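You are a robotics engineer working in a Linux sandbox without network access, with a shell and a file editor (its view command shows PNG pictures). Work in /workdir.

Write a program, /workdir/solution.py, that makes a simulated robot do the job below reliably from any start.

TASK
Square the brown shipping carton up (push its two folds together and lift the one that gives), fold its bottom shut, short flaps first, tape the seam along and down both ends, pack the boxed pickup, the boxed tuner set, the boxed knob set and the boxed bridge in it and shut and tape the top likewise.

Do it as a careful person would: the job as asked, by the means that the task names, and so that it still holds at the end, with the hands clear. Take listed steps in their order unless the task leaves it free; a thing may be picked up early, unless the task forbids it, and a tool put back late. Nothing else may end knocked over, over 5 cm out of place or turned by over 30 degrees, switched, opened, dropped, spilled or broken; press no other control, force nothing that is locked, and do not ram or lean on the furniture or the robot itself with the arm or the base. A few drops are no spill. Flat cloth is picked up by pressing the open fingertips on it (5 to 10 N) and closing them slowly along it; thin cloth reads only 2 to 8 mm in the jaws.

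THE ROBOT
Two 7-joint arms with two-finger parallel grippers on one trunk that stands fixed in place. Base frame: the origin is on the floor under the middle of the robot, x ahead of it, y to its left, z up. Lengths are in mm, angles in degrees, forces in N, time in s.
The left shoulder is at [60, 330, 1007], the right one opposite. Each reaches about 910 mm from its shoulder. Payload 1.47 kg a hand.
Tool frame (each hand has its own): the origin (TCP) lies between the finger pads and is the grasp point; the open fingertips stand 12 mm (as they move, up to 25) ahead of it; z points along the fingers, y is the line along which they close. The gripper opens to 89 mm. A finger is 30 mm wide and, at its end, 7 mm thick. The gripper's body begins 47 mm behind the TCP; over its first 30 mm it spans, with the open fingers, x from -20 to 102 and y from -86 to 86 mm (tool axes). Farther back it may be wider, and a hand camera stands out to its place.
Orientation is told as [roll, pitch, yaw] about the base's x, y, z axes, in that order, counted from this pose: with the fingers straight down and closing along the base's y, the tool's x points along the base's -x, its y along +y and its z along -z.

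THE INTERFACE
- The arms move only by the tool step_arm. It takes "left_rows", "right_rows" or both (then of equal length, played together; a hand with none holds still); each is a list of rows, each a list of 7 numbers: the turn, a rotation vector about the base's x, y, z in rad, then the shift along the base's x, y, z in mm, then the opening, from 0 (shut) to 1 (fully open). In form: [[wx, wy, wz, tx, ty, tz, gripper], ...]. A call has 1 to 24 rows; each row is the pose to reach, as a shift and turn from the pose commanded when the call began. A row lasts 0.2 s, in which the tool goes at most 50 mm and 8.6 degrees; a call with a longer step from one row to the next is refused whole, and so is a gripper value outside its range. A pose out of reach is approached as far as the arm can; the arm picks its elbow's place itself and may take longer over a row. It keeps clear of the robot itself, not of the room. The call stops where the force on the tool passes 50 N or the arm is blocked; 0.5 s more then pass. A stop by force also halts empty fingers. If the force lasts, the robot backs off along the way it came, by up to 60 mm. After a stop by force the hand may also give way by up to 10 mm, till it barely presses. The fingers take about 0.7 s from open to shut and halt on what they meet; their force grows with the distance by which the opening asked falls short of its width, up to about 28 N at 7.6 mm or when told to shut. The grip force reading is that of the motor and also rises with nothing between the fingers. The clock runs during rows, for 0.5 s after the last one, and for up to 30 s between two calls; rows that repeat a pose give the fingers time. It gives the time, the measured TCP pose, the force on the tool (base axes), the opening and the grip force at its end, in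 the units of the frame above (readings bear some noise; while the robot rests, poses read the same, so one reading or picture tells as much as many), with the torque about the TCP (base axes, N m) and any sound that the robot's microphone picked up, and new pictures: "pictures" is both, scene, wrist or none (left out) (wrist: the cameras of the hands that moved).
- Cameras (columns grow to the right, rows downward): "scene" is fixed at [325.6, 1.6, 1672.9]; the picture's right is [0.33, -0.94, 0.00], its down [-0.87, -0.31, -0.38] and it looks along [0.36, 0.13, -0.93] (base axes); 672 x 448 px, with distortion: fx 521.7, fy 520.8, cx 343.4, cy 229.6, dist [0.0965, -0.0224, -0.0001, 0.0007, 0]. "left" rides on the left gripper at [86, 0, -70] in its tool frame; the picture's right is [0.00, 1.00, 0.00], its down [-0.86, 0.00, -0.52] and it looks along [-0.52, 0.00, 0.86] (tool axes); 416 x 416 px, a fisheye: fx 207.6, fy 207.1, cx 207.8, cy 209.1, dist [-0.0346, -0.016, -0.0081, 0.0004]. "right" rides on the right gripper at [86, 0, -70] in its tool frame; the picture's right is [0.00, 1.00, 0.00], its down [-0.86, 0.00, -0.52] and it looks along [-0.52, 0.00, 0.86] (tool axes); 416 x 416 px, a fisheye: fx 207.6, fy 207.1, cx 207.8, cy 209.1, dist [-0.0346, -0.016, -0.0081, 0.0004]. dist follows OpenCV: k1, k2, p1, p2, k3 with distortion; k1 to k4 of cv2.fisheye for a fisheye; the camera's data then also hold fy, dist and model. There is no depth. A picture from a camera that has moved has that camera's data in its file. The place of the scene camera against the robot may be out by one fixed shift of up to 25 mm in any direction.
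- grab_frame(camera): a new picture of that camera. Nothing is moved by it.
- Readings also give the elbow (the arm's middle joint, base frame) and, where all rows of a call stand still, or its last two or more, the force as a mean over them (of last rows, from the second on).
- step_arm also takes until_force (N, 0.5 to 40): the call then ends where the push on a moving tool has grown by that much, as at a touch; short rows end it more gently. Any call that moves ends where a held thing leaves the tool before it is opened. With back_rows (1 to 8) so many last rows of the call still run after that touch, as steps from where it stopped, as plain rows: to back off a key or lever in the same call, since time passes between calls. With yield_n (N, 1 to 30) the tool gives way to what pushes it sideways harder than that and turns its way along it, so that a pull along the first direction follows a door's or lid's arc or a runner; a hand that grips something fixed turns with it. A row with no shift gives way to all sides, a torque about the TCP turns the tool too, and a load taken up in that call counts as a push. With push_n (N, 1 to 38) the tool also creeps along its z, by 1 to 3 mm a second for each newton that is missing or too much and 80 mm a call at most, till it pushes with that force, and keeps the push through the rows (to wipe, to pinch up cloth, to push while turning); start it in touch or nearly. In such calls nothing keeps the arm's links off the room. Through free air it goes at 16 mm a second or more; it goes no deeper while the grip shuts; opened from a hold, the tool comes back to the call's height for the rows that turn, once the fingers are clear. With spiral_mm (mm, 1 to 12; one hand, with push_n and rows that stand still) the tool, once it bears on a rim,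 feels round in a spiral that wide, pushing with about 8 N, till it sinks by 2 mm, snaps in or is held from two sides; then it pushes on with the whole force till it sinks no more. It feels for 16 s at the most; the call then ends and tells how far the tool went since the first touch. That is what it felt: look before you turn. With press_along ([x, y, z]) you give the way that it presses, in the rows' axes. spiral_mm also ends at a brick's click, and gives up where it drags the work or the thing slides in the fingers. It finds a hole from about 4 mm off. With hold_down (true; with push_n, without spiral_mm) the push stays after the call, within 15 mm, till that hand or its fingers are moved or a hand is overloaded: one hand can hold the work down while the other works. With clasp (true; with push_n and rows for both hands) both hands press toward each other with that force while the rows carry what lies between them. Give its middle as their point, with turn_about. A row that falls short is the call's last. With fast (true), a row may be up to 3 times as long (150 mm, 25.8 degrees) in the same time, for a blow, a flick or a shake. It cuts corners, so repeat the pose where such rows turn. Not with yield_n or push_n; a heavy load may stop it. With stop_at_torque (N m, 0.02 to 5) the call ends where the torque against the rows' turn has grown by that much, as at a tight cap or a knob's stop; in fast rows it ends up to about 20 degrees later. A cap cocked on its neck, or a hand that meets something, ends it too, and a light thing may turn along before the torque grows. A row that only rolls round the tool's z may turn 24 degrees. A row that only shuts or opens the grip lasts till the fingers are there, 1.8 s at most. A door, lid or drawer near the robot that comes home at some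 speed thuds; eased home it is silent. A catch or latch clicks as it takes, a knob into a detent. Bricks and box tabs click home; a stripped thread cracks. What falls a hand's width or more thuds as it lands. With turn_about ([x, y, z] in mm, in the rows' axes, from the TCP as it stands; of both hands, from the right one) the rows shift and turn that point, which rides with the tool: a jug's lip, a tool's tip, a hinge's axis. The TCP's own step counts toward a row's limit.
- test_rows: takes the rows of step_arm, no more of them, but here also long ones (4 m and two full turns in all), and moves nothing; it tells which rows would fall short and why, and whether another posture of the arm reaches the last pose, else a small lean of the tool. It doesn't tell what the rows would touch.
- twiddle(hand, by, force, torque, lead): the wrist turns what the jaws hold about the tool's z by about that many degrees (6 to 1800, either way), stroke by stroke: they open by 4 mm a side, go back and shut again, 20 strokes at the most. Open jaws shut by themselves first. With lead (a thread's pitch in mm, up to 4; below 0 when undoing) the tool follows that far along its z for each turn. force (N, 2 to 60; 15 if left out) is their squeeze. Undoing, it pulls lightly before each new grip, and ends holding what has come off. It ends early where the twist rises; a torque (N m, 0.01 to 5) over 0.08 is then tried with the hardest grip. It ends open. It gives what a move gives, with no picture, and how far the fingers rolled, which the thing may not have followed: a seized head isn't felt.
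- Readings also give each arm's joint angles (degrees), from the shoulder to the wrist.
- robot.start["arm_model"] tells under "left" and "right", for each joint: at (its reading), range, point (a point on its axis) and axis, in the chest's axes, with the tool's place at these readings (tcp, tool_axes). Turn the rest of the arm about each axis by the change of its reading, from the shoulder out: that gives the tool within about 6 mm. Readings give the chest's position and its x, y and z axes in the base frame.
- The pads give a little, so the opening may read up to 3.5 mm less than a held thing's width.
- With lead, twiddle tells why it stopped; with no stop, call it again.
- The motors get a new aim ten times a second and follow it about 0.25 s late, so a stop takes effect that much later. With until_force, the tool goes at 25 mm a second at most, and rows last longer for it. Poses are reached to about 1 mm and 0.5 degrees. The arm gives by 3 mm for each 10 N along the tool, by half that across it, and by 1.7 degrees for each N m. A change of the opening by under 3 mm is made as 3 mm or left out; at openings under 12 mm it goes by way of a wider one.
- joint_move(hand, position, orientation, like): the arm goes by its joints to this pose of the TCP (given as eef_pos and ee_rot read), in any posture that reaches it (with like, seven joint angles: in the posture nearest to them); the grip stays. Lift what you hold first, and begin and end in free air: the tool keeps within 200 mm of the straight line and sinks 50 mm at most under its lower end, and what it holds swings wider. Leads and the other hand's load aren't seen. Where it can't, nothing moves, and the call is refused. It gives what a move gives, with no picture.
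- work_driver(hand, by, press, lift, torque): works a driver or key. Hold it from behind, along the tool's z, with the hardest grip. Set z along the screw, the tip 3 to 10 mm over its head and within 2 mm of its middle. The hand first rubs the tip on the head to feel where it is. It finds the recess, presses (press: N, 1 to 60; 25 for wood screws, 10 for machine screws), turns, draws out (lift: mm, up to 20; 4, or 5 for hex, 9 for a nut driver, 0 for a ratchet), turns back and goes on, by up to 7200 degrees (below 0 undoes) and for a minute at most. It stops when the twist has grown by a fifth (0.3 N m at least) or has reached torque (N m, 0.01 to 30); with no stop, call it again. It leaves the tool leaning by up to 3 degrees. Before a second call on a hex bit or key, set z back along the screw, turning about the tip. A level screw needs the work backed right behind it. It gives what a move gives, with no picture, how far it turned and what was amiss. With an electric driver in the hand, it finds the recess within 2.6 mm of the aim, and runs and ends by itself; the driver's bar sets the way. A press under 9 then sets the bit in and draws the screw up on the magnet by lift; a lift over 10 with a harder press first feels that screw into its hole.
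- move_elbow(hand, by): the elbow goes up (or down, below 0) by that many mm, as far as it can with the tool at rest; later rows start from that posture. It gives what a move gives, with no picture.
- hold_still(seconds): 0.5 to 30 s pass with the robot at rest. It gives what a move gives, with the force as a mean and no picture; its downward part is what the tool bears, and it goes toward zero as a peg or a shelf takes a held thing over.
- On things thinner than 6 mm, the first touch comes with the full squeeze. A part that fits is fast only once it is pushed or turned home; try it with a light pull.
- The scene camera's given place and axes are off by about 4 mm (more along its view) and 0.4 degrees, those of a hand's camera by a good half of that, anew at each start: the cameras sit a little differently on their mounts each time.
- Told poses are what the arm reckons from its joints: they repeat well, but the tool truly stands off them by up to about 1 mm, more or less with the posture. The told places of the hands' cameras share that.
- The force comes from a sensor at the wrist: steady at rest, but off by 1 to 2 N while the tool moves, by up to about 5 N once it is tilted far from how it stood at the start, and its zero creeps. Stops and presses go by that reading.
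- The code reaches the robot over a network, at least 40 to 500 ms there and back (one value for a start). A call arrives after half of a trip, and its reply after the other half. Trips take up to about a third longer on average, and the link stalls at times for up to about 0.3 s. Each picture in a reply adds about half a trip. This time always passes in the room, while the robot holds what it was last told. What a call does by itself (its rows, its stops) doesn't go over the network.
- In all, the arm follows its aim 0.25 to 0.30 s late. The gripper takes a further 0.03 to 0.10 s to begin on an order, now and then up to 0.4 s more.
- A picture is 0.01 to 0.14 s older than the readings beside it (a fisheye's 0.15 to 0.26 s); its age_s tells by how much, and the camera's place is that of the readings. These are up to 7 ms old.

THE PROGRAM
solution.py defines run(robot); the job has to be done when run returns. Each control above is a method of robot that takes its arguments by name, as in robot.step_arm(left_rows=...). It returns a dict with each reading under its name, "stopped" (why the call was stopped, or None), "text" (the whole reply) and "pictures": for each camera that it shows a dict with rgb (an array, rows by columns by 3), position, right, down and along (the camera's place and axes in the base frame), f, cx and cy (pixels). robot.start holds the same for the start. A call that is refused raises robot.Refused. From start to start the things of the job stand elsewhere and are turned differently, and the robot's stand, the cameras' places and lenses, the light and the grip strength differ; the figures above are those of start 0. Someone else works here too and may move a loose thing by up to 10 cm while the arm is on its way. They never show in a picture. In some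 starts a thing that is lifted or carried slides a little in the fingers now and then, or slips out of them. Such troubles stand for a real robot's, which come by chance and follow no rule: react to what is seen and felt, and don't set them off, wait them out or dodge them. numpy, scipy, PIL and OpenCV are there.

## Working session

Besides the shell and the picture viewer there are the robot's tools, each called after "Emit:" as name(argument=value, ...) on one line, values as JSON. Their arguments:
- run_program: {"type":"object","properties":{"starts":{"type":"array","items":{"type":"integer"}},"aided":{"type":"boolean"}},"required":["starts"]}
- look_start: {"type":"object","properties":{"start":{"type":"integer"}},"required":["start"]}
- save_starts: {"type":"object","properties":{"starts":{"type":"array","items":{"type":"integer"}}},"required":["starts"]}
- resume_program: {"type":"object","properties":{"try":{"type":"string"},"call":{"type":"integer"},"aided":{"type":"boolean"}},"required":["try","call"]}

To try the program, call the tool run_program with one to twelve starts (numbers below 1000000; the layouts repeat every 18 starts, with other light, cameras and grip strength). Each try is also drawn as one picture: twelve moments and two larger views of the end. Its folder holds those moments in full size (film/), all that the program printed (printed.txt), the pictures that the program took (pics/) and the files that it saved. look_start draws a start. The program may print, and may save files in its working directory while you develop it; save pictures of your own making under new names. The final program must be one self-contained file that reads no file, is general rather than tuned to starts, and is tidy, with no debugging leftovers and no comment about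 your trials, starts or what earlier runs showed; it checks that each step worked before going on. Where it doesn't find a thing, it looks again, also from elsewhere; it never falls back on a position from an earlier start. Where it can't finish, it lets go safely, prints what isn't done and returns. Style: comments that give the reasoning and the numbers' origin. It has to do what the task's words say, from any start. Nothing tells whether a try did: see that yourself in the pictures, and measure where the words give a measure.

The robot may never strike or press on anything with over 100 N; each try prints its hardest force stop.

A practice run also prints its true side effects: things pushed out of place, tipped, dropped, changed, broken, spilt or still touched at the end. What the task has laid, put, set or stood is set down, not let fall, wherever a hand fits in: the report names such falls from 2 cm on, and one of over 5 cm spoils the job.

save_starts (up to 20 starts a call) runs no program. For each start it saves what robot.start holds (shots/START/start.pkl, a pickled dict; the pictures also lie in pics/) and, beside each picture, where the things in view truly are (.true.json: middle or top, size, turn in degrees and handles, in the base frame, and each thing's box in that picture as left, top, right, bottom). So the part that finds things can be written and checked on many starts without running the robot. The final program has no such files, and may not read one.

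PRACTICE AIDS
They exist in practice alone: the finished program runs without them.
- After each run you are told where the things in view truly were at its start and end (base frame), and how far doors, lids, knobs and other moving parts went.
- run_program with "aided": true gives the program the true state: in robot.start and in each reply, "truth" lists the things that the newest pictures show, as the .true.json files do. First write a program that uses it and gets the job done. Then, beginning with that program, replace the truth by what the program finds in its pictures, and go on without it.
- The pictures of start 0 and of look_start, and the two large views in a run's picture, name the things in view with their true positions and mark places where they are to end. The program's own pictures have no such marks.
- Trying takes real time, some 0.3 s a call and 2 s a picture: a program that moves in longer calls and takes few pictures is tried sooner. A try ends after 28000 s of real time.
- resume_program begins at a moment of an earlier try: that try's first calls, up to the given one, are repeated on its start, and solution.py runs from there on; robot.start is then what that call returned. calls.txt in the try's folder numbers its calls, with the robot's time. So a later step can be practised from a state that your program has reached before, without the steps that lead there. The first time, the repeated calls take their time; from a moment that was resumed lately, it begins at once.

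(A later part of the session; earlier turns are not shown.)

View /workdir/tmp/a.png

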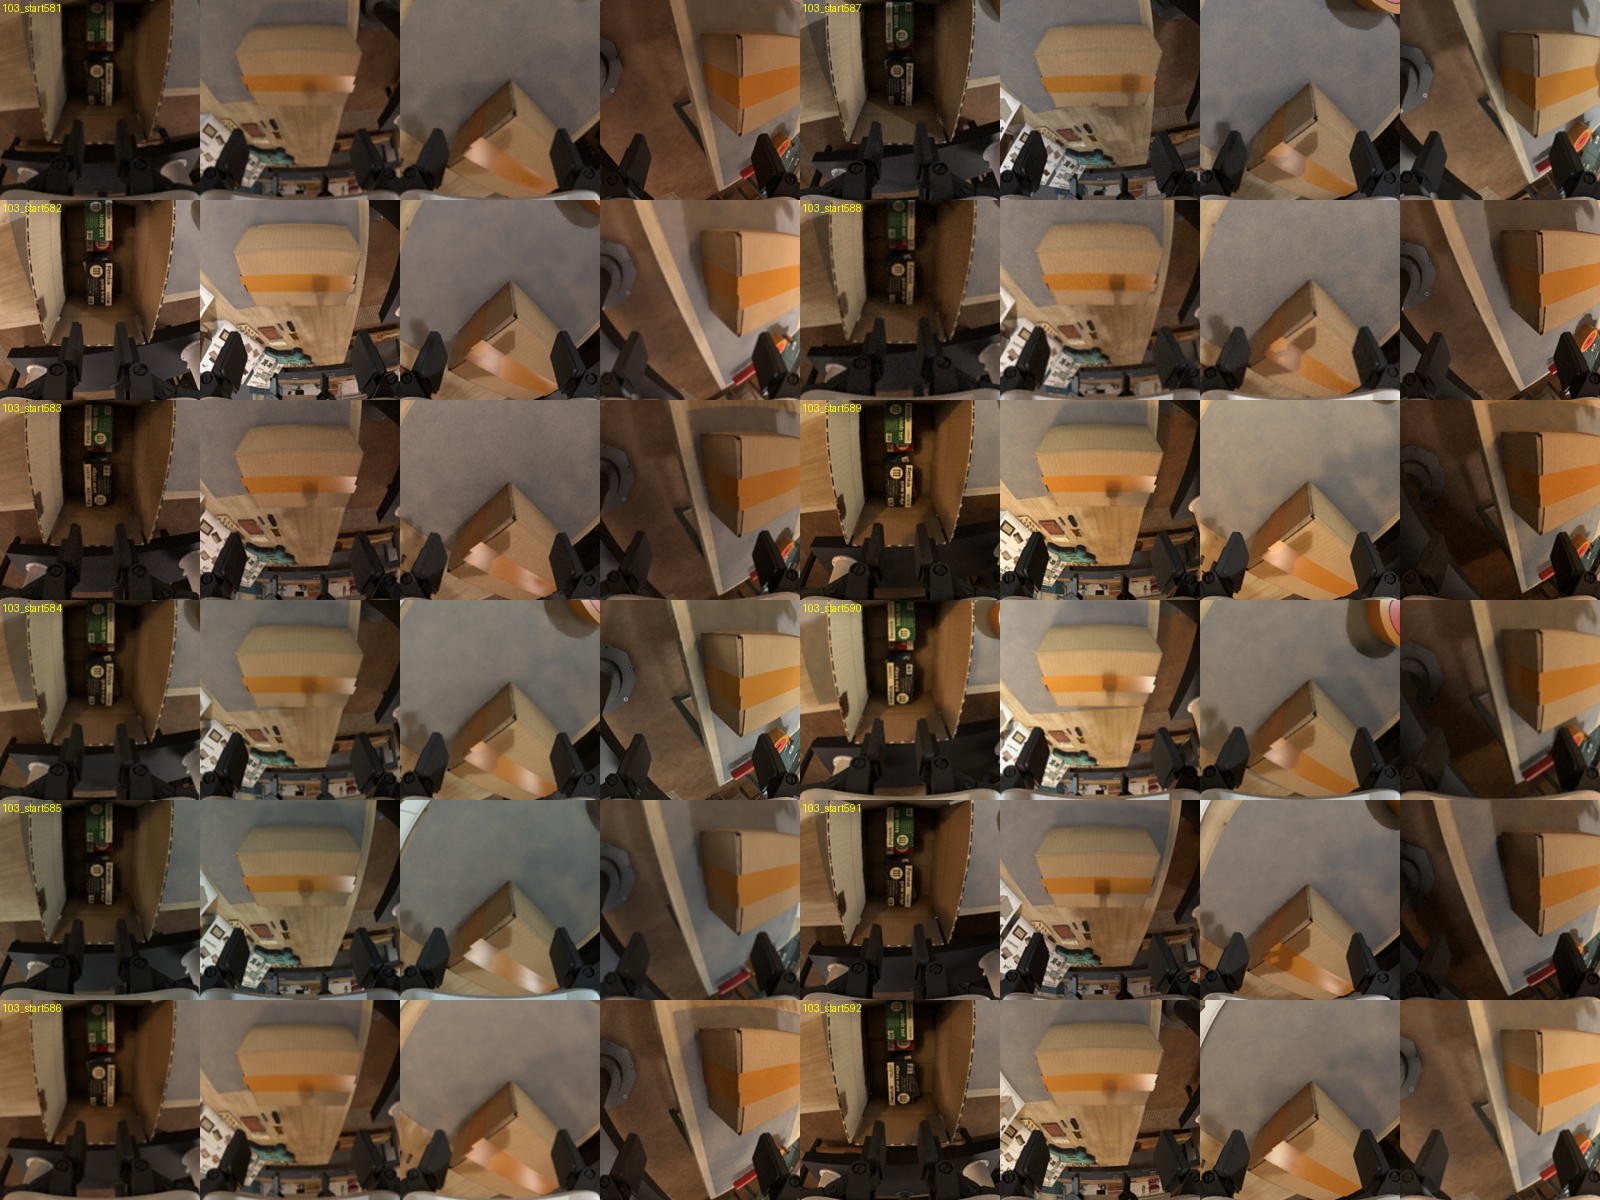

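Emit:
run_program(starts=[593,594,595,596,597,598,599,600,601,602,603,604])

```text
start 593: the program ran to its end; ended at 713 s after 394 calls; force stops 0; side effects: none; picture: runs/104_start593/film.png
truly, at the start (base frame, mm): boxed pickup middle [654.0, 246.0, 758.0], turned -99.0 degrees; brown shipping carton inside top [552.0, 77.0, 818.0], turned -107.0 degrees; boxed tuner set middle [807.0, 145.0, 757.0], turned -100.0 degrees; boxed knob set middle [790.0, 12.0, 755.0], turned 32.0 degrees; boxed bridge middle [810.0, -154.0, 754.0], turned 130.0 degrees; brown shipping carton left bottom flap middle [523.0, 118.0, 748.0], turned to 0.0 degrees (shut 90.0, open 0.0); brown shipping carton front bottom flap middle [510.0, 91.0, 742.0], turned to 0.0 degrees (shut 90.0, open 0.0); brown shipping carton back bottom flap middle [465.0, -53.0, 751.0], turned to 0.0 degrees (shut 90.0, open 0.0); brown shipping carton back wall middle [550.0, -79.0, 751.0], turned to 178.0 degrees (shut 90.0, open 0.0); brown shipping carton left wall middle [604.0, 93.0, 748.0], turned to 2.0 degrees (shut 90.0, open 0.0); red tape gun middle [607.0, -288.0, 769.0], turned -1.0 degrees; brown shipping carton back top flap middle [635.0, -105.0, 751.0], turned to 0.0 degrees (shut 90.0, open 0.0); brown shipping carton left top flap middle [685.0, 68.0, 748.0], turned to 0.0 degrees (shut 90.0, open 0.0); brown shipping carton front top flap middle [680.0, 38.0, 742.0], turned to 0.0 degrees (shut 90.0, open 0.0)
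truly, at the end (base frame, mm): brown shipping carton middle [555.0, 103.0, 792.0], turned -6.0 degrees; brown shipping carton right top flap middle [618.0, 18.0, 839.0], turned to 89.7 degrees (shut 90.0, open 0.0); brown shipping carton back top flap middle [548.0, -13.0, 843.0], turned to 90.0 degrees (shut 90.0, open 0.0); brown shipping carton right wall middle [656.0, 15.0, 792.0], turned to 88.2 degrees (shut 90.0, open 0.0); brown shipping carton left top flap middle [482.0, 34.0, 839.0], turned to 89.7 degrees (shut 90.0, open 0.0); brown shipping carton left wall middle [444.0, 36.0, 792.0], turned to 88.2 degrees (shut 90.0, open 0.0); brown shipping carton front top flap middle [551.0, 65.0, 843.0], turned to 90.0 degrees (shut 90.0, open 0.0); brown shipping carton back wall middle [545.0, -51.0, 792.0], turned to 91.8 degrees (shut 90.0, open 0.0); red tape gun middle [607.0, -290.0, 769.0], turned 0.0 degrees; carton leaflet middle [1049.0, 59.0, 873.0], turned -90.0 degrees
truly, parts that move: brown shipping carton left bottom flap turns from 90 (shut) to 0 (open) degrees: 0 at the start, 0 to 122.6 on the way, 89.7 at the end; brown shipping carton front bottom flap turns from 90 (shut) to 0 (open) degrees: 0 at the start, -0.6 to 90.3 on the way, 90 at the end; brown shipping carton back bottom flap turns from 90 (shut) to 0 (open) degrees: 0 at the start, -0.6 to 90.3 on the way, 90 at the end; brown shipping carton back wall turns from 90 (shut) to 0 (open) degrees: 178 at the start, 45 to 178 on the way, 91.8 at the end; brown shipping carton left wall turns from 90 (shut) to 0 (open) degrees: 2 at the start, 2 to 135 on the way, 88.2 at the end; brown shipping carton back top flap turns from 90 (shut) to 0 (open) degrees: 0 at the start, -1.1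 to 90 on the way, 90 at the end; brown shipping carton left top flap turns from 90 (shut) to 0 (open) degrees: 0 at the start, 0 to 107.7 on the way, 89.7 at the end; brown shipping carton front top flap turns from 90 (shut) to 0 (open) degrees: 0 at the start, -0.2 to 90 on the way, 90 at the end

start 594: the program ran to its end; ended at 726 s after 385 calls; force stops 0; side effects: none; picture: runs/104_start594/film.png
truly, at the start (base frame, mm): boxed pickup middle [758.0, 323.0, 758.0], turned 79.0 degrees; brown shipping carton inside top [570.0, 120.0, 818.0], turned -90.0 degrees; boxed tuner set middle [822.0, 186.0, 757.0], turned -99.0 degrees; boxed knob set middle [638.0, 279.0, 755.0], turned 81.0 degrees; boxed bridge middle [824.0, -74.0, 754.0], turned 12.0 degrees; brown shipping carton left bottom flap middle [530.0, 150.0, 748.0], turned to 0.0 degrees (shut 90.0, open 0.0); brown shipping carton front bottom flap middle [526.0, 120.0, 742.0], turned to 0.0 degrees (shut 90.0, open 0.0); brown shipping carton left wall middle [615.0, 150.0, 748.0], turned to 2.0 degrees (shut 90.0, open 0.0); brown shipping carton back bottom flap middle [526.0, -30.0, 751.0], turned to 0.0 degrees (shut 90.0, open 0.0); brown shipping carton back wall middle [615.0, -30.0, 751.0], turned to 178.0 degrees (shut 90.0, open 0.0); brown shipping carton left top flap middle [700.0, 150.0, 748.0], turned to 0.0 degrees (shut 90.0, open 0.0); red tape gun middle [613.0, -232.0, 769.0], turned 0.0 degrees; wound copper coil middle [705.0, 500.0, 746.0], turned -90.0 degrees; brown shipping carton front top flap middle [704.0, 120.0, 742.0], turned to 0.0 degrees (shut 90.0, open 0.0)
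truly, at the end (base frame, mm): brown shipping carton middle [563.0, 138.0, 792.0], turned -8.0 degrees; brown shipping carton right top flap middle [623.0, 51.0, 839.0], turned to 90.0 degrees (shut 90.0, open 0.0); brown shipping carton back top flap middle [552.0, 23.0, 843.0], turned to 90.3 degrees (shut 90.0, open 0.0); brown shipping carton right wall middle [661.0, 47.0, 792.0], turned to 87.9 degrees (shut 90.0, open 0.0); brown shipping carton left top flap middle [487.0, 72.0, 839.0], turned to 90.0 degrees (shut 90.0, open 0.0); brown shipping carton left wall middle [449.0, 76.0, 792.0], turned to 87.9 degrees (shut 90.0, open 0.0); brown shipping carton front top flap middle [557.0, 100.0, 843.0], turned to 90.3 degrees (shut 90.0, open 0.0); brown shipping carton back wall middle [547.0, -15.0, 792.0], turned to 92.1 degrees (shut 90.0, open 0.0); red tape gun middle [611.0, -231.0, 769.0], turned 1.0 degrees; carton leaflet middle [1004.0, 30.0, 873.0], turned -90.0 degrees
truly, parts that move: brown shipping carton left bottom flap turns from 90 (shut) to 0 (open) degrees: 0 at the start, 0 to 121.8 on the way, 89.7 at the end; brown shipping carton front bottom flap turns from 90 (shut) to 0 (open) degrees: 0 at the start, 0 to 90.3 on the way, 90 at the end; brown shipping carton left wall turns from 90 (shut) to 0 (open) degrees: 2 at the start, 2 to 135 on the way, 87.9 at the end; brown shipping carton back bottom flap turns from 90 (shut) to 0 (open) degrees: 0 at the start, -0.2 to 90.3 on the way, 90 at the end; brown shipping carton back wall turns from 90 (shut) to 0 (open) degrees: 178 at the start, 45 to 178 on the way, 92.1 at the end; brown shipping carton left top flap turns from 90 (shut) to 0 (open) degrees: 0 at the start, 0 to 106.9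 on the way, 90 at the end; brown shipping carton front top flap turns from 90 (shut) to 0 (open) degrees: 0 at the start, -1 to 90.3 on the way, 90.3 at the end; brown shipping carton back top flap turns from 90 (shut) to 0 (open) degrees: 0 at the start, -1.2 to 90.3 on the way, 90.3 at the end

start 595: the program ran to its end; ended at 723 s after 350 calls; force stops 0; side effects: none; picture: runs/104_start595/film.png
truly, at the start (base frame, mm): boxed pickup middle [736.0, 195.0, 758.0], turned -135.0 degrees; brown shipping carton inside top [492.0, 23.0, 818.0], turned -114.0 degrees; boxed tuner set middle [604.0, 268.0, 757.0], turned -77.0 degrees; boxed knob set middle [732.0, 52.0, 755.0], turned 118.0 degrees; boxed bridge middle [710.0, -127.0, 754.0], turned -95.0 degrees; brown shipping carton back wall middle [471.0, -132.0, 751.0], turned to 178.0 degrees (shut 90.0, open 0.0); brown shipping carton back bottom flap middle [390.0, -95.0, 751.0], turned to 0.0 degrees (shut 90.0, open 0.0); brown shipping carton back top flap middle [552.0, -168.0, 751.0], turned to 0.0 degrees (shut 90.0, open 0.0); red tape gun middle [578.0, -278.0, 769.0], turned 1.0 degrees; brown shipping carton left bottom flap middle [468.0, 67.0, 748.0], turned to 0.0 degrees (shut 90.0, open 0.0); brown shipping carton front bottom flap middle [452.0, 42.0, 742.0], turned to 0.0 degrees (shut 90.0, open 0.0); brown shipping carton left wall middle [545.0, 32.0, 748.0], turned to 2.0 degrees (shut 90.0, open 0.0); brown shipping carton front top flap middle [614.0, -32.0, 742.0], turned to 0.0 degrees (shut 90.0, open 0.0); brown shipping carton left top flap middle [622.0, -3.0, 748.0], turned to 0.0 degrees (shut 90.0, open 0.0); wound copper coil middle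 [605.0, 450.0, 746.0], turned -90.0 degrees; flat ceramic magnet middle [655.0, 450.0, 743.0], turned -90.0 degrees
truly, at the end (base frame, mm): brown shipping carton middle [509.0, 116.0, 792.0], turned -7.0 degrees; brown shipping carton right top flap middle [570.0, 29.0, 839.0], turned to 89.7 degrees (shut 90.0, open 0.0); brown shipping carton back top flap middle [500.0, 0.0, 843.0], turned to 90.0 degrees (shut 90.0, open 0.0); brown shipping carton right wall middle [608.0, 25.0, 792.0], turned to 87.8 degrees (shut 90.0, open 0.0); brown shipping carton left top flap middle [434.0, 49.0, 839.0], turned to 89.7 degrees (shut 90.0, open 0.0); brown shipping carton left wall middle [396.0, 53.0, 792.0], turned to 87.8 degrees (shut 90.0, open 0.0); brown shipping carton front top flap middle [505.0, 78.0, 843.0], turned to 90.1 degrees (shut 90.0, open 0.0); brown shipping carton back wall middle [495.0, -37.0, 792.0], turned to 92.2 degrees (shut 90.0, open 0.0); red tape gun middle [577.0, -279.0, 769.0], turned 2.0 degrees; carton leaflet middle [940.0, -26.0, 873.0], turned -86.0 degrees
truly, parts that move: brown shipping carton back wall turns from 90 (shut) to 0 (open) degrees: 178 at the start, 45 to 178 on the way, 92.2 at the end; brown shipping carton back bottom flap turns from 90 (shut) to 0 (open) degrees: 0 at the start, -0.9 to 90.3 on the way, 90 at the end; brown shipping carton back top flap turns from 90 (shut) to 0 (open) degrees: 0 at the start, -1.4 to 90 on the way, 90 at the end; brown shipping carton left bottom flap turns from 90 (shut) to 0 (open) degrees: 0 at the start, 0 to 124 on the way, 89.7 at the end; brown shipping carton front bottom flap turns from 90 (shut) to 0 (open) degrees: 0 at the start, -1.5 to 90.3 on the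 way, 90 at the end; brown shipping carton left wall turns from 90 (shut) to 0 (open) degrees: 2 at the start, 2 to 135 on the way, 87.8 at the end; brown shipping carton front top flap turns from 90 (shut) to 0 (open) degrees: 0 at the start, -1.3 to 90.1 on the way, 90.1 at the end; brown shipping carton left top flap turns from 90 (shut) to 0 (open) degrees: 0 at the start, 0 to 108.3 on the way, 89.7 at the end

start 596: the program ran to its end; ended at 729 s after 354 calls; force stops 0; side effects: none; picture: runs/104_start596/film.png
truly, at the start (base frame, mm): brown shipping carton middle [476.0, -118.0, 742.0], turned -82.0 degrees; boxed pickup middle [536.0, 107.0, 758.0], turned -160.0 degrees; brown shipping carton inside top [432.0, -124.0, 818.0], turned -82.0 degrees; boxed tuner set middle [686.0, 133.0, 757.0], turned -130.0 degrees; boxed knob set middle [726.0, -194.0, 755.0], turned 38.0 degrees; boxed bridge middle [756.0, -336.0, 754.0], turned -128.0 degrees; brown shipping carton back wall middle [497.0, -266.0, 751.0], turned to 178.0 degrees (shut 90.0, open 0.0); brown shipping carton back bottom flap middle [409.0, -279.0, 751.0], turned to 0.0 degrees (shut 90.0, open 0.0); red tape gun middle [528.0, -424.0, 769.0], turned -8.0 degrees; brown shipping carton back top flap middle [585.0, -254.0, 751.0], turned to 0.0 degrees (shut 90.0, open 0.0); brown shipping carton front bottom flap middle [388.0, -130.0, 742.0], turned to 0.0 degrees (shut 90.0, open 0.0); brown shipping carton left wall middle [472.0, -88.0, 748.0], turned to 2.0 degrees (shut 90.0, open 0.0); brown shipping carton left bottom flap middle [388.0, -100.0, 748.0], turned to 0.0 degrees (shut 90.0, open 0.0); brown shipping carton left top flap middle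 [556.0, -76.0, 748.0], turned to 0.0 degrees (shut 90.0, open 0.0); brown shipping carton front top flap middle [564.0, -106.0, 742.0], turned to 0.0 degrees (shut 90.0, open 0.0); wound copper coil middle [605.0, 300.0, 746.0], turned -90.0 degrees
truly, at the end (base frame, mm): brown shipping carton middle [531.0, -3.0, 792.0], turned -1.0 degrees; brown shipping carton right top flap middle [602.0, -82.0, 839.0], turned to 89.9 degrees (shut 90.0, open 0.0); brown shipping carton front top flap middle [531.0, -41.0, 843.0], turned to 90.3 degrees (shut 90.0, open 0.0); brown shipping carton left top flap middle [464.0, -78.0, 839.0], turned to 89.9 degrees (shut 90.0, open 0.0); brown shipping carton right wall middle [640.0, -81.0, 792.0], turned to 88.1 degrees (shut 90.0, open 0.0); brown shipping carton left wall middle [426.0, -79.0, 792.0], turned to 88.0 degrees (shut 90.0, open 0.0); brown shipping carton back top flap middle [535.0, -119.0, 843.0], turned to 90.1 degrees (shut 90.0, open 0.0); brown shipping carton back wall middle [535.0, -157.0, 792.0], turned to 92.0 degrees (shut 90.0, open 0.0); carton leaflet middle [951.0, -148.0, 873.0], turned -94.0 degrees; flat ceramic magnet middle [655.0, 300.0, 743.0], turned -90.0 degrees; wound copper coil middle [605.0, 300.0, 746.0], turned -90.0 degrees; steel pole piece middle [843.0, 316.0, 756.0], turned -90.0 degrees; steel pole piece middle [811.0, 348.0, 756.0], turned -90.0 degrees
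truly, parts that move: brown shipping carton back wall turns from 90 (shut) to 0 (open) degrees: 178 at the start, 45 to 178 on the way, 92 at the end; brown shipping carton back bottom flap turns from 90 (shut) to 0 (open) degrees: 0 at the start, -1.3 to 90.3 on the way, 90 at the end; brown shipping carton back top flap turns from 90 (shut) to 0 (open) degrees: 0 at the start, -0.9 to 90.2 on the way, 90.1 at the end; brown shipping carton front bottom flap turns from 90 (shut) to 0 (open) degrees: 0 at the start, -1.5 to 90.3 on the way, 90 at the end; brown shipping carton left wall turns from 90 (shut) to 0 (open) degrees: 2 at the start, 2 to 135 on the way, 88 at the end; brown shipping carton left bottom flap turns from 90 (shut) to 0 (open) degrees: 0 at the start, 0 to 123.5 on the way, 89.7 at the end; brown shipping carton left top flap turns from 90 (shut) to 0 (open) degrees: 0 at the start, 0 to 108 on the way, 89.9 at the end; brown shipping carton front top flap turns from 90 (shut) to 0 (open) degrees: 0 at the start, -0.8 to 90.3 on the way, 90.3 at the end

start 597: the program ran to its end; ended at 713 s after 352 calls; force stops 0; side effects: none; picture: runs/104_start597/film.png
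truly, at the start (base frame, mm): boxed pickup middle [625.0, 246.0, 758.0], turned -153.0 degrees; brown shipping carton inside top [365.0, 166.0, 818.0], turned -102.0 degrees; boxed tuner set middle [688.0, 113.0, 757.0], turned 88.0 degrees; boxed knob set middle [555.0, -67.0, 755.0], turned 111.0 degrees; boxed bridge middle [694.0, -188.0, 754.0], turned -118.0 degrees; red tape gun middle [396.0, -257.0, 769.0], turned -4.0 degrees; brown shipping carton back top flap middle [466.0, -8.0, 751.0], turned to 0.0 degrees (shut 90.0, open 0.0); brown shipping carton right wall middle [372.0, -19.0, 744.0], turned to 2.0 degrees (shut 90.0, open 0.0); brown shipping carton back wall middle [379.0, 11.0, 751.0], turned to 178.0 degrees (shut 90.0, open 0.0); brown shipping carton left bottom flap middle [332.0, 204.0, 748.0], turned to 0.0 degrees (shut 90.0, open 0.0); brown shipping carton left wall middle [415.0, 187.0, 748.0], turned to 2.0 degrees (shut 90.0, open 0.0); brown shipping carton front bottom flap middle [322.0, 175.0, 742.0], turned to 0.0 degrees (shut 90.0, open 0.0); brown shipping carton left top flap middle [498.0, 169.0, 748.0], turned to 0.0 degrees (shut 90.0, open 0.0); brown shipping carton front top flap middle [496.0, 139.0, 742.0], turned to 0.0 degrees (shut 90.0, open 0.0); brown shipping carton right bottom flap middle [289.0, -2.0, 744.0], turned to -0.0 degrees (shut 90.0, open 0.0); brown shipping carton back bottom flap middle [292.0, 29.0, 751.0], turned to 0.0 degrees (shut 90.0, open 0.0)
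truly, at the end (base frame, mm): brown shipping carton middle [506.0, 146.0, 792.0], turned -6.0 degrees; brown shipping carton right top flap middle [568.0, 61.0, 839.0], turned to 89.9 degrees (shut 90.0, open 0.0); brown shipping carton back top flap middle [497.0, 31.0, 843.0], turned to 90.2 degrees (shut 90.0, open 0.0); brown shipping carton right wall middle [606.0, 58.0, 792.0], turned to 88.3 degrees (shut 90.0, open 0.0); brown shipping carton left top flap middle [431.0, 78.0, 839.0], turned to 89.9 degrees (shut 90.0, open 0.0); brown shipping carton left wall middle [393.0, 81.0, 792.0], turned to 88.3 degrees (shut 90.0, open 0.0); brown shipping carton front top flap middle [502.0, 108.0, 843.0], turned to 90.2 degrees (shut 90.0, open 0.0); brown shipping carton back wall middle [493.0, -7.0, 792.0], turned to 91.7 degrees (shut 90.0, open 0.0); carton leaflet middle [853.0, 94.0, 873.0], turned -90.0 degrees; red tape gun middle [396.0, -258.0, 769.0], turned -4.0 degrees
truly, parts that move: brown shipping carton back top flap turns from 90 (shut) to 0 (open) degrees: 0 at the start, -1.4 to 90.3 on the way, 90.2 at the end; brown shipping carton right wall turns from 90 (shut) to 0 (open) degrees: 2 at the start, 2 to 89.4 on the way, 88.3 at the end; brown shipping carton back wall turns from 90 (shut) to 0 (open) degrees: 178 at the start, 45 to 178 on the way, 91.7 at the end; brown shipping carton left bottom flap turns from 90 (shut) to 0 (open) degrees: 0 at the start, 0 to 123.9 on the way, 89.7 at the end; brown shipping carton left wall turns from 90 (shut) to 0 (open) degrees: 2 at the start, 2 to 135 on the way, 88.3 at the end; brown shipping carton front bottom flap turns from 90 (shut) to 0 (open) degrees: 0 at the start, 0 to 90.3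 on the way, 90 at the end; brown shipping carton left top flap turns from 90 (shut) to 0 (open) degrees: 0 at the start, 0 to 108.7 on the way, 89.9 at the end; brown shipping carton front top flap turns from 90 (shut) to 0 (open) degrees: 0 at the start, -1.2 to 90.2 on the way, 90.2 at the end

start 598: the program ran to its end; ended at 765 s after 382 calls; force stops 0; side effects: none; picture: runs/104_start598/film.png
truly, at the start (base frame, mm): brown shipping carton middle [569.0, 23.0, 742.0], turned 98.0 degrees; boxed pickup middle [758.0, 165.0, 758.0], turned -164.0 degrees; brown shipping carton inside top [613.0, 30.0, 818.0], turned 98.0 degrees; boxed tuner set middle [781.0, -78.0, 757.0], turned -122.0 degrees; boxed knob set middle [564.0, -168.0, 755.0], turned 90.0 degrees; boxed bridge middle [670.0, -233.0, 754.0], turned -12.0 degrees; red tape gun middle [585.0, -388.0, 769.0], turned -4.0 degrees; brown shipping carton back top flap middle [460.0, 159.0, 751.0], turned to 0.0 degrees (shut 90.0, open 0.0); brown shipping carton left top flap middle [489.0, -19.0, 748.0], turned to 0.0 degrees (shut 90.0, open 0.0); brown shipping carton back wall middle [548.0, 172.0, 751.0], turned to 178.0 degrees (shut 90.0, open 0.0); brown shipping carton left wall middle [573.0, -6.0, 748.0], turned to 2.0 degrees (shut 90.0, open 0.0); brown shipping carton left bottom flap middle [657.0, 6.0, 748.0], turned to 0.0 degrees (shut 90.0, open 0.0); brown shipping carton front top flap middle [481.0, 11.0, 742.0], turned to 0.0 degrees (shut 90.0, open 0.0); brown shipping carton back bottom flap middle [636.0, 184.0, 751.0], turned to 0.0 degrees (shut 90.0, open 0.0); brown shipping carton front bottom flap middle [657.0, 36.0, 742.0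], turned to 0.0 degrees (shut 90.0, open 0.0); wound copper coil middle [655.0, 350.0, 746.0], turned -90.0 degrees
truly, at the end (base frame, mm): brown shipping carton middle [499.0, -38.0, 792.0], turned 174.0 degrees; brown shipping carton left top flap middle [573.0, 30.0, 839.0], turned to 90.0 degrees (shut 90.0, open 0.0); brown shipping carton front top flap middle [503.0, 0.0, 843.0], turned to 90.2 degrees (shut 90.0, open 0.0); brown shipping carton left wall middle [611.0, 28.0, 792.0], turned to 87.8 degrees (shut 90.0, open 0.0); brown shipping carton right top flap middle [436.0, 47.0, 839.0], turned to 90.0 degrees (shut 90.0, open 0.0); brown shipping carton right wall middle [398.0, 50.0, 792.0], turned to 87.8 degrees (shut 90.0, open 0.0); brown shipping carton back top flap middle [506.0, 77.0, 843.0], turned to 90.3 degrees (shut 90.0, open 0.0); brown shipping carton back wall middle [510.0, 115.0, 792.0], turned to 92.2 degrees (shut 90.0, open 0.0); carton leaflet middle [965.0, -81.0, 873.0], turned -84.0 degrees; red tape gun middle [586.0, -388.0, 769.0], turned -4.0 degrees; wound copper coil middle [655.0, 350.0, 746.0], turned -90.0 degrees
truly, parts that move: brown shipping carton back top flap turns from 90 (shut) to 0 (open) degrees: 0 at the start, 0 to 90.3 on the way, 90.3 at the end; brown shipping carton left top flap turns from 90 (shut) to 0 (open) degrees: 0 at the start, 0 to 110.3 on the way, 90 at the end; brown shipping carton back wall turns from 90 (shut) to 0 (open) degrees: 178 at the start, 45 to 178 on the way, 92.2 at the end; brown shipping carton left wall turns from 90 (shut) to 0 (open) degrees: 2 at the start, 2 to 135 on the way, 87.8 at the end; brown shipping carton left bottom flap turns from 90 (shut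) to 0 (open) degrees: 0 at the start, 0 to 121.1 on the way, 89.7 at the end; brown shipping carton front top flap turns from 90 (shut) to 0 (open) degrees: 0 at the start, -1.2 to 90.3 on the way, 90.2 at the end; brown shipping carton back bottom flap turns from 90 (shut) to 0 (open) degrees: 0 at the start, -0.9 to 90.3 on the way, 90 at the end; brown shipping carton front bottom flap turns from 90 (shut) to 0 (open) degrees: 0 at the start, -0.7 to 90.3 on the way, 90 at the end
Trying to pack the pickup: the pickup left the left hand.

start 599: the program ran to its end; ended at 846 s after 417 calls; force stops 0; side effects: none; picture: runs/104_start599/film.png
truly, at the start (base frame, mm): boxed pickup middle [675.0, 105.0, 758.0], turned 0.0 degrees; brown shipping carton inside top [528.0, -72.0, 818.0], turned -86.0 degrees; boxed tuner set middle [840.0, -34.0, 757.0], turned -145.0 degrees; boxed knob set middle [819.0, -161.0, 755.0], turned -90.0 degrees; boxed bridge middle [805.0, -281.0, 754.0], turned -61.0 degrees; red tape gun middle [659.0, -426.0, 769.0], turned -3.0 degrees; brown shipping carton back wall middle [584.0, -219.0, 751.0], turned to 178.0 degrees (shut 90.0, open 0.0); brown shipping carton back bottom flap middle [495.0, -225.0, 751.0], turned to 0.0 degrees (shut 90.0, open 0.0); brown shipping carton back top flap middle [672.0, -212.0, 751.0], turned to 0.0 degrees (shut 90.0, open 0.0); brown shipping carton left bottom flap middle [486.0, -45.0, 748.0], turned to 0.0 degrees (shut 90.0, open 0.0); brown shipping carton front bottom flap middle [484.0, -76.0, 742.0], turned to 0.0 degrees (shut 90.0, open 0.0); brown shipping carton left wall middle [570.0, -39.0, 748.0], turned to 2.0 degrees (shut 90.0, open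 0.0); brown shipping carton front top flap middle [661.0, -63.0, 742.0], turned to 0.0 degrees (shut 90.0, open 0.0); brown shipping carton left top flap middle [655.0, -33.0, 748.0], turned to 0.0 degrees (shut 90.0, open 0.0); wound copper coil middle [705.0, 300.0, 746.0], turned -90.0 degrees
truly, at the end (base frame, mm): brown shipping carton middle [565.0, 24.0, 792.0], turned -7.0 degrees; brown shipping carton right top flap middle [627.0, -61.0, 839.0], turned to 89.8 degrees (shut 90.0, open 0.0); brown shipping carton back top flap middle [556.0, -91.0, 843.0], turned to 90.0 degrees (shut 90.0, open 0.0); brown shipping carton left top flap middle [491.0, -43.0, 839.0], turned to 89.8 degrees (shut 90.0, open 0.0); brown shipping carton right wall middle [665.0, -65.0, 792.0], turned to 88.2 degrees (shut 90.0, open 0.0); brown shipping carton left wall middle [453.0, -40.0, 792.0], turned to 88.2 degrees (shut 90.0, open 0.0); brown shipping carton front top flap middle [561.0, -14.0, 843.0], turned to 90.1 degrees (shut 90.0, open 0.0); brown shipping carton back wall middle [552.0, -129.0, 792.0], turned to 91.8 degrees (shut 90.0, open 0.0); red tape gun middle [660.0, -429.0, 769.0], turned 0.0 degrees; carton leaflet middle [1042.0, -206.0, 873.0], turned -98.0 degrees
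truly, parts that move: brown shipping carton back wall turns from 90 (shut) to 0 (open) degrees: 178 at the start, 45 to 178 on the way, 91.8 at the end; brown shipping carton back bottom flap turns from 90 (shut) to 0 (open) degrees: 0 at the start, -1.4 to 90.3 on the way, 90 at the end; brown shipping carton back top flap turns from 90 (shut) to 0 (open) degrees: 0 at the start, -1.4 to 90.1 on the way, 90 at the end; brown shipping carton left bottom flap turns from 90 (shut) to 0 (open) degrees: 0 at the start, 0 to 121.6 on the way, 89.7 at the end; brown shipping carton front bottom flap turns from 90 (shut) to 0 (open) degrees: 0 at the start, -1.4 to 90.3 on the way, 90 at the end; brown shipping carton left wall turns from 90 (shut) to 0 (open) degrees: 2 at the start, 2 to 135 on the way, 88.2 at the end; brown shipping carton front top flap turns from 90 (shut) to 0 (open) degrees: 0 at the start, -1.4 to 90.1 on the way, 90.1 at the end; brown shipping carton left top flap turns from 90 (shut) to 0 (open) degrees: 0 at the start, 0 to 108.9 on the way, 89.8 at the end
Trying to pack the tuner set: the tuner set is no longer where it was.

start 600: the program ran to its end; ended at 761 s after 419 calls; force stops 0; side effects: none; picture: runs/104_start600/film.png
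truly, at the start (base frame, mm): brown shipping carton middle [539.0, -49.0, 742.0], turned -94.0 degrees; boxed pickup middle [739.0, 90.0, 758.0], turned -115.0 degrees; brown shipping carton inside top [494.0, -46.0, 818.0], turned -94.0 degrees; boxed tuner set middle [725.0, -37.0, 757.0], turned 146.0 degrees; boxed knob set middle [533.0, 135.0, 755.0], turned 20.0 degrees; boxed bridge middle [752.0, -172.0, 754.0], turned 93.0 degrees; wound copper coil middle [605.0, 350.0, 746.0], turned -90.0 degrees; flat ceramic magnet middle [655.0, 350.0, 743.0], turned -90.0 degrees; brown shipping carton left top flap middle [626.0, -26.0, 748.0], turned to 0.0 degrees (shut 90.0, open 0.0); brown shipping carton left wall middle [541.0, -19.0, 748.0], turned to 2.0 degrees (shut 90.0, open 0.0); brown shipping carton back bottom flap middle [439.0, -192.0, 751.0], turned to 0.0 degrees (shut 90.0, open 0.0); brown shipping carton front top flap middle [627.0, -56.0, 742.0], turned to 0.0 degrees (shut 90.0, open 0.0); brown shipping carton left bottom flap middle [456.0, -13.0, 748.0], turned to 0.0 degrees (shut 90.0, open 0.0); steel pole piece middle [843.0, 366.0, 756.0], turned -90.0 degrees; brown shipping carton front bottom flap middle [450.0, -43.0, 742.0], turned to 0.0 degrees (shut 90.0, open 0.0); brass baseplate middle [620.0, 480.0, 749.0], turned -90.0 degrees
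truly, at the end (base frame, mm): brown shipping carton middle [510.0, 146.0, 792.0], turned -6.0 degrees; brown shipping carton right top flap middle [572.0, 61.0, 839.0], turned to 90.0 degrees (shut 90.0, open 0.0); brown shipping carton back top flap middle [502.0, 31.0, 843.0], turned to 90.3 degrees (shut 90.0, open 0.0); brown shipping carton right wall middle [610.0, 58.0, 792.0], turned to 88.0 degrees (shut 90.0, open 0.0); brown shipping carton left top flap middle [436.0, 78.0, 839.0], turned to 90.0 degrees (shut 90.0, open 0.0); brown shipping carton left wall middle [398.0, 81.0, 792.0], turned to 88.0 degrees (shut 90.0, open 0.0); brown shipping carton front top flap middle [506.0, 108.0, 843.0], turned to 90.3 degrees (shut 90.0, open 0.0); brown shipping carton back wall middle [498.0, -7.0, 792.0], turned to 92.0 degrees (shut 90.0, open 0.0); carton leaflet middle [935.0, -130.0, 873.0], turned -85.0 degrees; red tape gun middle [515.0, -375.0, 769.0], turned 5.0 degrees; steel pole piece middle [811.0, 302.0, 756.0], turned -90.0 degrees; wound copper coil middle [605.0, 350.0, 746.0], turned -90.0 degrees; flat ceramic magnet middle [655.0, 350.0, 743.0], turned -90.0 degrees; steel pole piece middle [843.0, 302.0, 756.0], turned -90.0 degrees; steel pole piece middle [811.0, 334.0, 756.0], turned -90.0 degrees
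truly, parts that move: brown shipping carton left top flap turns from 90 (shut) to 0 (open) degrees: 0 at the start, 0 to 108.2 on the way, 90 at the end; brown shipping carton left wall turns from 90 (shut) to 0 (open) degrees: 2 at the start, 2 to 135 on the way, 88 at the end; brown shipping carton back bottom flap turns from 90 (shut) to 0 (open) degrees: 0 at the start, -0.6 to 90.3 on the way, 90 at the end; brown shipping carton front top flap turns from 90 (shut) to 0 (open) degrees: 0 at the start, -1.4 to 90.3 on the way, 90.3 at the end; brown shipping carton left bottom flap turns from 90 (shut) to 0 (open) degrees: 0 at the start, 0 to 122.6 on the way, 89.7 at the end; brown shipping carton front bottom flap turns from 90 (shut) to 0 (open) degrees: 0 at the start, -1.7 to 90.3 on the way, 90 at the end; brown shipping carton back wall turns from 90 (shut) to 0 (open) degrees: 178 at the start, 45 to 178 on the way, 92 at the end; brown shipping carton back top flap turns from 90 (shut) to 0 (open) degrees: 0 at the start, -1.5 to 90.3 on the way, 90.3 at the end
Trying to pack the tuner set: the tuner set is no longer where it was.

start 601: the program ran to its end; ended at 978 s after 515 calls; force stops 0; side effects: none; picture: runs/104_start601/film.png
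truly, at the start (base frame, mm): boxed pickup middle [728.0, 149.0, 758.0], turned 144.0 degrees; brown shipping carton inside top [545.0, -64.0, 818.0], turned -119.0 degrees; boxed tuner set middle [787.0, -5.0, 757.0], turned 30.0 degrees; boxed knob set middle [779.0, -137.0, 755.0], turned 73.0 degrees; boxed bridge middle [783.0, -263.0, 754.0], turned 0.0 degrees; brown shipping carton back bottom flap middle [434.0, -174.0, 751.0], turned to 0.0 degrees (shut 90.0, open 0.0); brown shipping carton back wall middle [512.0, -217.0, 751.0], turned to 178.0 degrees (shut 90.0, open 0.0); brown shipping carton left bottom flap middle [524.0, -18.0, 748.0], turned to 0.0 degrees (shut 90.0, open 0.0); brown shipping carton back top flap middle [589.0, -260.0, 751.0], turned to 0.0 degrees (shut 90.0, open 0.0); brown shipping carton front bottom flap middle [506.0, -42.0, 742.0], turned to 0.0 degrees (shut 90.0, open 0.0); wound copper coil middle [655.0, 350.0, 746.0], turned -90.0 degrees; brown shipping carton left wall middle [599.0, -59.0, 748.0], turned to 2.0 degrees (shut 90.0, open 0.0); red tape gun middle [665.0, -390.0, 769.0], turned 5.0 degrees; brown shipping carton front top flap middle [662.0, -128.0, 742.0], turned to 0.0 degrees (shut 90.0, open 0.0); flat ceramic magnet middle [705.0, 350.0, 743.0], turned -90.0 degrees; brown shipping carton left top flap middle [673.0, -100.0, 748.0], turned to 0.0 degrees (shut 90.0, open 0.0)
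truly, at the end (base frame, mm): brown shipping carton middle [507.0, 116.0, 792.0], turned -6.0 degrees; brown shipping carton right top flap middle [570.0, 31.0, 839.0], turned to 89.9 degrees (shut 90.0, open 0.0); brown shipping carton back top flap middle [501.0, 0.0, 843.0], turned to 90.2 degrees (shut 90.0, open 0.0); brown shipping carton right wall middle [609.0, 28.0, 792.0], turned to 87.5 degrees (shut 90.0, open 0.0); brown shipping carton left top flap middle [434.0, 48.0, 839.0], turned to 89.9 degrees (shut 90.0, open 0.0); brown shipping carton left wall middle [396.0, 50.0, 792.0], turned to 87.5 degrees (shut 90.0, open 0.0); brown shipping carton front top flap middle [503.0, 78.0, 843.0], turned to 90.2 degrees (shut 90.0, open 0.0); brown shipping carton back wall middle [497.0, -38.0, 792.0], turned to 92.5 degrees (shut 90.0, open 0.0); carton leaflet middle [972.0, -55.0, 873.0], turned -90.0 degrees; red tape gun middle [665.0, -390.0, 769.0], turned 5.0 degrees; wound copper coil middle [655.0, 350.0, 746.0], turned -90.0 degrees
truly, parts that move: brown shipping carton back bottom flap turns from 90 (shut) to 0 (open) degrees: 0 at the start, -1.2 to 90.3 on the way, 90 at the end; brown shipping carton back wall turns from 90 (shut) to 0 (open) degrees: 178 at the start, 45 to 178 on the way, 92.5 at the end; brown shipping carton left bottom flap turns from 90 (shut) to 0 (open) degrees: 0 at the start, 0 to 123.4 on the way, 89.7 at the end; brown shipping carton back top flap turns from 90 (shut) to 0 (open) degrees: 0 at the start, -1.3 to 90.3 on the way, 90.2 at the end; brown shipping carton front bottom flap turns from 90 (shut) to 0 (open) degrees: 0 at the start, -2.6 to 90.3 on the way, 90 at the end; brown shipping carton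 left wall turns from 90 (shut) to 0 (open) degrees: 2 at the start, 2 to 135 on the way, 87.5 at the end; brown shipping carton front top flap turns from 90 (shut) to 0 (open) degrees: 0 at the start, -0.5 to 90.3 on the way, 90.2 at the end; brown shipping carton left top flap turns from 90 (shut) to 0 (open) degrees: 0 at the start, 0 to 110.2 on the way, 89.9 at the end
Trying to pack the knob set: the knob set is no longer where it was.
Trying to pack the knob set: the knob set left the right hand.
Trying to tape the top: the gun has slid in the jaws.
Trying to tape the top: the gun has slid in the jaws.

start 602: the program ran to its end; ended at 835 s after 411 calls; force stops 0; side effects: none; picture: runs/104_start602/film.png
truly, at the start (base frame, mm): boxed pickup middle [607.0, 270.0, 758.0], turned 168.0 degrees; brown shipping carton inside top [520.0, 70.0, 818.0], turned -90.0 degrees; boxed tuner set middle [745.0, 176.0, 757.0], turned 96.0 degrees; boxed knob set middle [805.0, 0.0, 755.0], turned -123.0 degrees; boxed bridge middle [798.0, -123.0, 754.0], turned 63.0 degrees; brown shipping carton back bottom flap middle [476.0, -80.0, 751.0], turned to 0.0 degrees (shut 90.0, open 0.0); brown shipping carton left bottom flap middle [480.0, 100.0, 748.0], turned to 0.0 degrees (shut 90.0, open 0.0); brown shipping carton back wall middle [565.0, -80.0, 751.0], turned to 178.0 degrees (shut 90.0, open 0.0); red tape gun middle [563.0, -282.0, 769.0], turned 0.0 degrees; brown shipping carton left wall middle [565.0, 100.0, 748.0], turned to 2.0 degrees (shut 90.0, open 0.0); brown shipping carton front bottom flap middle [476.0, 70.0, 742.0], turned to 0.0 degrees (shut 90.0, open 0.0); brown shipping carton back top flap middle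 [654.0, -80.0, 751.0], turned to 0.0 degrees (shut 90.0, open 0.0); brown shipping carton left top flap middle [650.0, 100.0, 748.0], turned to 0.0 degrees (shut 90.0, open 0.0); wound copper coil middle [655.0, 450.0, 746.0], turned -90.0 degrees; brown shipping carton front top flap middle [654.0, 70.0, 742.0], turned to 0.0 degrees (shut 90.0, open 0.0); flat ceramic magnet middle [705.0, 450.0, 743.0], turned -90.0 degrees
truly, at the end (base frame, mm): brown shipping carton middle [506.0, 115.0, 792.0], turned -6.0 degrees; brown shipping carton right top flap middle [569.0, 30.0, 839.0], turned to 90.0 degrees (shut 90.0, open 0.0); brown shipping carton back top flap middle [500.0, 0.0, 843.0], turned to 90.2 degrees (shut 90.0, open 0.0); brown shipping carton right wall middle [607.0, 27.0, 792.0], turned to 87.8 degrees (shut 90.0, open 0.0); brown shipping carton left top flap middle [433.0, 47.0, 839.0], turned to 90.0 degrees (shut 90.0, open 0.0); brown shipping carton left wall middle [395.0, 49.0, 792.0], turned to 87.8 degrees (shut 90.0, open 0.0); brown shipping carton front top flap middle [502.0, 77.0, 843.0], turned to 90.3 degrees (shut 90.0, open 0.0); brown shipping carton back wall middle [496.0, -38.0, 792.0], turned to 92.2 degrees (shut 90.0, open 0.0); red tape gun middle [560.0, -279.0, 769.0], turned 1.0 degrees; carton leaflet middle [954.0, -20.0, 873.0], turned -90.0 degrees
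truly, parts that move: brown shipping carton back bottom flap turns from 90 (shut) to 0 (open) degrees: 0 at the start, -0.9 to 90.3 on the way, 90 at the end; brown shipping carton left bottom flap turns from 90 (shut) to 0 (open) degrees: 0 at the start, 0 to 126 on the way, 89.7 at the end; brown shipping carton back wall turns from 90 (shut) to 0 (open) degrees: 178 at the start, 45 to 178 on the way, 92.2 at the end; brown shipping carton left wall turns from 90 (shut) to 0 (open) degrees: 2 at the start, 2 to 135 on the way, 87.8 at the end; brown shipping carton front bottom flap turns from 90 (shut) to 0 (open) degrees: 0 at the start, -2.7 to 90.3 on the way, 90 at the end; brown shipping carton back top flap turns from 90 (shut) to 0 (open) degrees: 0 at the start, -1.1 to 90.3 on the way, 90.2 at the end; brown shipping carton left top flap turns from 90 (shut) to 0 (open) degrees: 0 at the start, 0 to 108.8 on the way, 90 at the end; brown shipping carton front top flap turns from 90 (shut) to 0 (open) degrees: 0 at the start, -0.2 to 90.3 on the way, 90.3 at the end
Trying to pack the pickup: the pickup left the left hand.

start 603: the program ran to its end; ended at 602 s after 337 calls; force stops 0; side effects: none; picture: runs/104_start603/film.png
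truly, at the start (base frame, mm): boxed pickup middle [624.0, 225.0, 758.0], turned -115.0 degrees; brown shipping carton inside top [450.0, 33.0, 818.0], turned -104.0 degrees; boxed tuner set middle [712.0, 43.0, 757.0], turned -86.0 degrees; boxed knob set middle [693.0, -93.0, 755.0], turned 67.0 degrees; boxed bridge middle [708.0, -205.0, 754.0], turned -69.0 degrees; brown shipping carton back top flap middle [544.0, -144.0, 751.0], turned to 0.0 degrees (shut 90.0, open 0.0); red tape gun middle [505.0, -347.0, 769.0], turned 0.0 degrees; brown shipping carton back wall middle [458.0, -123.0, 751.0], turned to 178.0 degrees (shut 90.0, open 0.0); brown shipping carton back bottom flap middle [371.0, -102.0, 751.0], turned to 0.0 degrees (shut 90.0, open 0.0); brown shipping carton front top flap middle [579.0, 2.0, 742.0], turned to 0.0 degrees (shut 90.0, open 0.0); brown shipping carton left top flap middle [583.0, 32.0, 748.0], turned to 0.0 degrees (shut 90.0, open 0.0); brown shipping carton left bottom flap middle [417.0, 72.0, 748.0], turned to 0.0 degrees (shut 90.0, open 0.0); brown shipping carton left wall middle [500.0, 52.0, 748.0], turned to 2.0 degrees (shut 90.0, open 0.0); brown shipping carton front bottom flap middle [407.0, 44.0, 742.0], turned to 0.0 degrees (shut 90.0, open 0.0); carton leaflet middle [889.0, -58.0, 873.0], turned -92.0 degrees; wound copper coil middle [605.0, 400.0, 746.0], turned -90.0 degrees
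truly, at the end (base frame, mm): brown shipping carton middle [501.0, 115.0, 792.0], turned -6.0 degrees; brown shipping carton right top flap middle [563.0, 30.0, 839.0], turned to 90.0 degrees (shut 90.0, open 0.0); brown shipping carton back top flap middle [493.0, 0.0, 843.0], turned to 90.3 degrees (shut 90.0, open 0.0); brown shipping carton right wall middle [601.0, 27.0, 792.0], turned to 88.4 degrees (shut 90.0, open 0.0); brown shipping carton left top flap middle [427.0, 46.0, 839.0], turned to 90.0 degrees (shut 90.0, open 0.0); brown shipping carton left wall middle [389.0, 49.0, 792.0], turned to 88.4 degrees (shut 90.0, open 0.0); brown shipping carton front top flap middle [497.0, 77.0, 843.0], turned to 90.3 degrees (shut 90.0, open 0.0); brown shipping carton back wall middle [489.0, -38.0, 792.0], turned to 91.6 degrees (shut 90.0, open 0.0); carton leaflet middle [889.0, -58.0, 873.0], turned -92.0 degrees; red tape gun middle [503.0, -346.0, 769.0], turned 0.0 degrees
truly, parts that move: brown shipping carton back top flap turns from 90 (shut) to 0 (open) degrees: 0 at the start, -1.4 to 90.3 on the way, 90.3 at the end; brown shipping carton back wall turns from 90 (shut) to 0 (open) degrees: 178 at the start, 45 to 178 on the way, 91.6 at the end; brown shipping carton back bottom flap turns from 90 (shut) to 0 (open) degrees: 0 at the start, -0.9 to 90.3 on the way, 90 at the end; brown shipping carton front top flap turns from 90 (shut) to 0 (open) degrees: 0 at the start, -0.7 to 90.3 on the way, 90.3 at the end; brown shipping carton left top flap turns from 90 (shut) to 0 (open) degrees: 0 at the start, 0 to 107.6 on the way, 90 at the end; brown shipping carton left bottom flap turns from 90 (shut) to 0 (open) degrees: 0 at the start,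 0 to 123 on the way, 89.7 at the end; brown shipping carton left wall turns from 90 (shut) to 0 (open) degrees: 2 at the start, 2 to 135 on the way, 88.4 at the end; brown shipping carton front bottom flap turns from 90 (shut) to 0 (open) degrees: 0 at the start, -1.7 to 90.3 on the way, 90 at the end

start 604: the program ran to its end; ended at 979 s after 452 calls; force stops 0; side effects: none; picture: runs/104_start604/film.png
truly, at the start (base frame, mm): boxed pickup middle [724.0, 174.0, 758.0], turned 34.0 degrees; brown shipping carton inside top [442.0, -9.0, 818.0], turned -81.0 degrees; boxed tuner set middle [726.0, 24.0, 757.0], turned 28.0 degrees; boxed knob set middle [686.0, -97.0, 755.0], turned -83.0 degrees; boxed bridge middle [721.0, -213.0, 754.0], turned -50.0 degrees; brown shipping carton left wall middle [481.0, 27.0, 748.0], turned to 2.0 degrees (shut 90.0, open 0.0); brown shipping carton left bottom flap middle [397.0, 14.0, 748.0], turned to 0.0 degrees (shut 90.0, open 0.0); brown shipping carton back bottom flap middle [421.0, -164.0, 751.0], turned to 0.0 degrees (shut 90.0, open 0.0); brown shipping carton left top flap middle [565.0, 40.0, 748.0], turned to 0.0 degrees (shut 90.0, open 0.0); brown shipping carton front bottom flap middle [398.0, -16.0, 742.0], turned to 0.0 degrees (shut 90.0, open 0.0); brown shipping carton back wall middle [509.0, -151.0, 751.0], turned to 178.0 degrees (shut 90.0, open 0.0); brown shipping carton front top flap middle [573.0, 11.0, 742.0], turned to 0.0 degrees (shut 90.0, open 0.0); red tape gun middle [565.0, -370.0, 769.0], turned 6.0 degrees; brown shipping carton back top flap middle [597.0, -137.0, 751.0], turned to 0.0 degrees (shut 90.0, open 0.0); wound copper coil middle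 [605.0, 350.0, 746.0], turned -90.0 degrees; flat ceramic magnet middle [655.0, 350.0, 743.0], turned -90.0 degrees
truly, at the end (base frame, mm): brown shipping carton middle [496.0, 126.0, 792.0], turned -5.0 degrees; brown shipping carton right top flap middle [560.0, 42.0, 839.0], turned to 89.9 degrees (shut 90.0, open 0.0); brown shipping carton back top flap middle [491.0, 11.0, 843.0], turned to 90.1 degrees (shut 90.0, open 0.0); brown shipping carton right wall middle [598.0, 40.0, 792.0], turned to 87.9 degrees (shut 90.0, open 0.0); brown shipping carton left top flap middle [423.0, 57.0, 839.0], turned to 89.9 degrees (shut 90.0, open 0.0); brown shipping carton left wall middle [385.0, 59.0, 792.0], turned to 87.9 degrees (shut 90.0, open 0.0); brown shipping carton front top flap middle [493.0, 88.0, 843.0], turned to 90.2 degrees (shut 90.0, open 0.0); brown shipping carton back wall middle [487.0, -27.0, 792.0], turned to 92.1 degrees (shut 90.0, open 0.0); carton leaflet middle [937.0, -31.0, 873.0], turned -101.0 degrees; red tape gun middle [563.0, -372.0, 769.0], turned 6.0 degrees; wound copper coil middle [605.0, 350.0, 746.0], turned -90.0 degrees; steel pole piece middle [811.0, 302.0, 756.0], turned -90.0 degrees; flat ceramic magnet middle [655.0, 350.0, 743.0], turned -90.0 degrees
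truly, parts that move: brown shipping carton left wall turns from 90 (shut) to 0 (open) degrees: 2 at the start, 2 to 135 on the way, 87.9 at the end; brown shipping carton left bottom flap turns from 90 (shut) to 0 (open) degrees: 0 at the start, 0 to 124.7 on the way, 89.7 at the end; brown shipping carton back bottom flap turns from 90 (shut) to 0 (open) degrees: 0 at the start, -0.2 to 90.3 on the way, 90 at the end; brown shipping carton left top flap turns from 90 (shut) to 0 (open) degrees: 0 at the start, 0 to 109.4 on the way, 89.9 at the end; brown shipping carton front bottom flap turns from 90 (shut) to 0 (open) degrees: 0 at the start, 0 to 90.3 on the way, 90 at the end; brown shipping carton back wall turns from 90 (shut) to 0 (open) degrees: 178 at the start, 45 to 178 on the way, 92.1 at the end; brown shipping carton front top flap turns from 90 (shut) to 0 (open) degrees: 0 at the start, -0.4 to 90.2 on the way, 90.2 at the end; brown shipping carton back top flap turns from 90 (shut) to 0 (open) degrees: 0 at the start, -1.3 to 90.2 on the way, 90.1 at the end
Trying to tape the bottom: the gun has slid in the jaws.
Trying to tape the bottom: the gun has slid in the jaws.
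Trying to pack the knob set: the knob set left the right hand.
```

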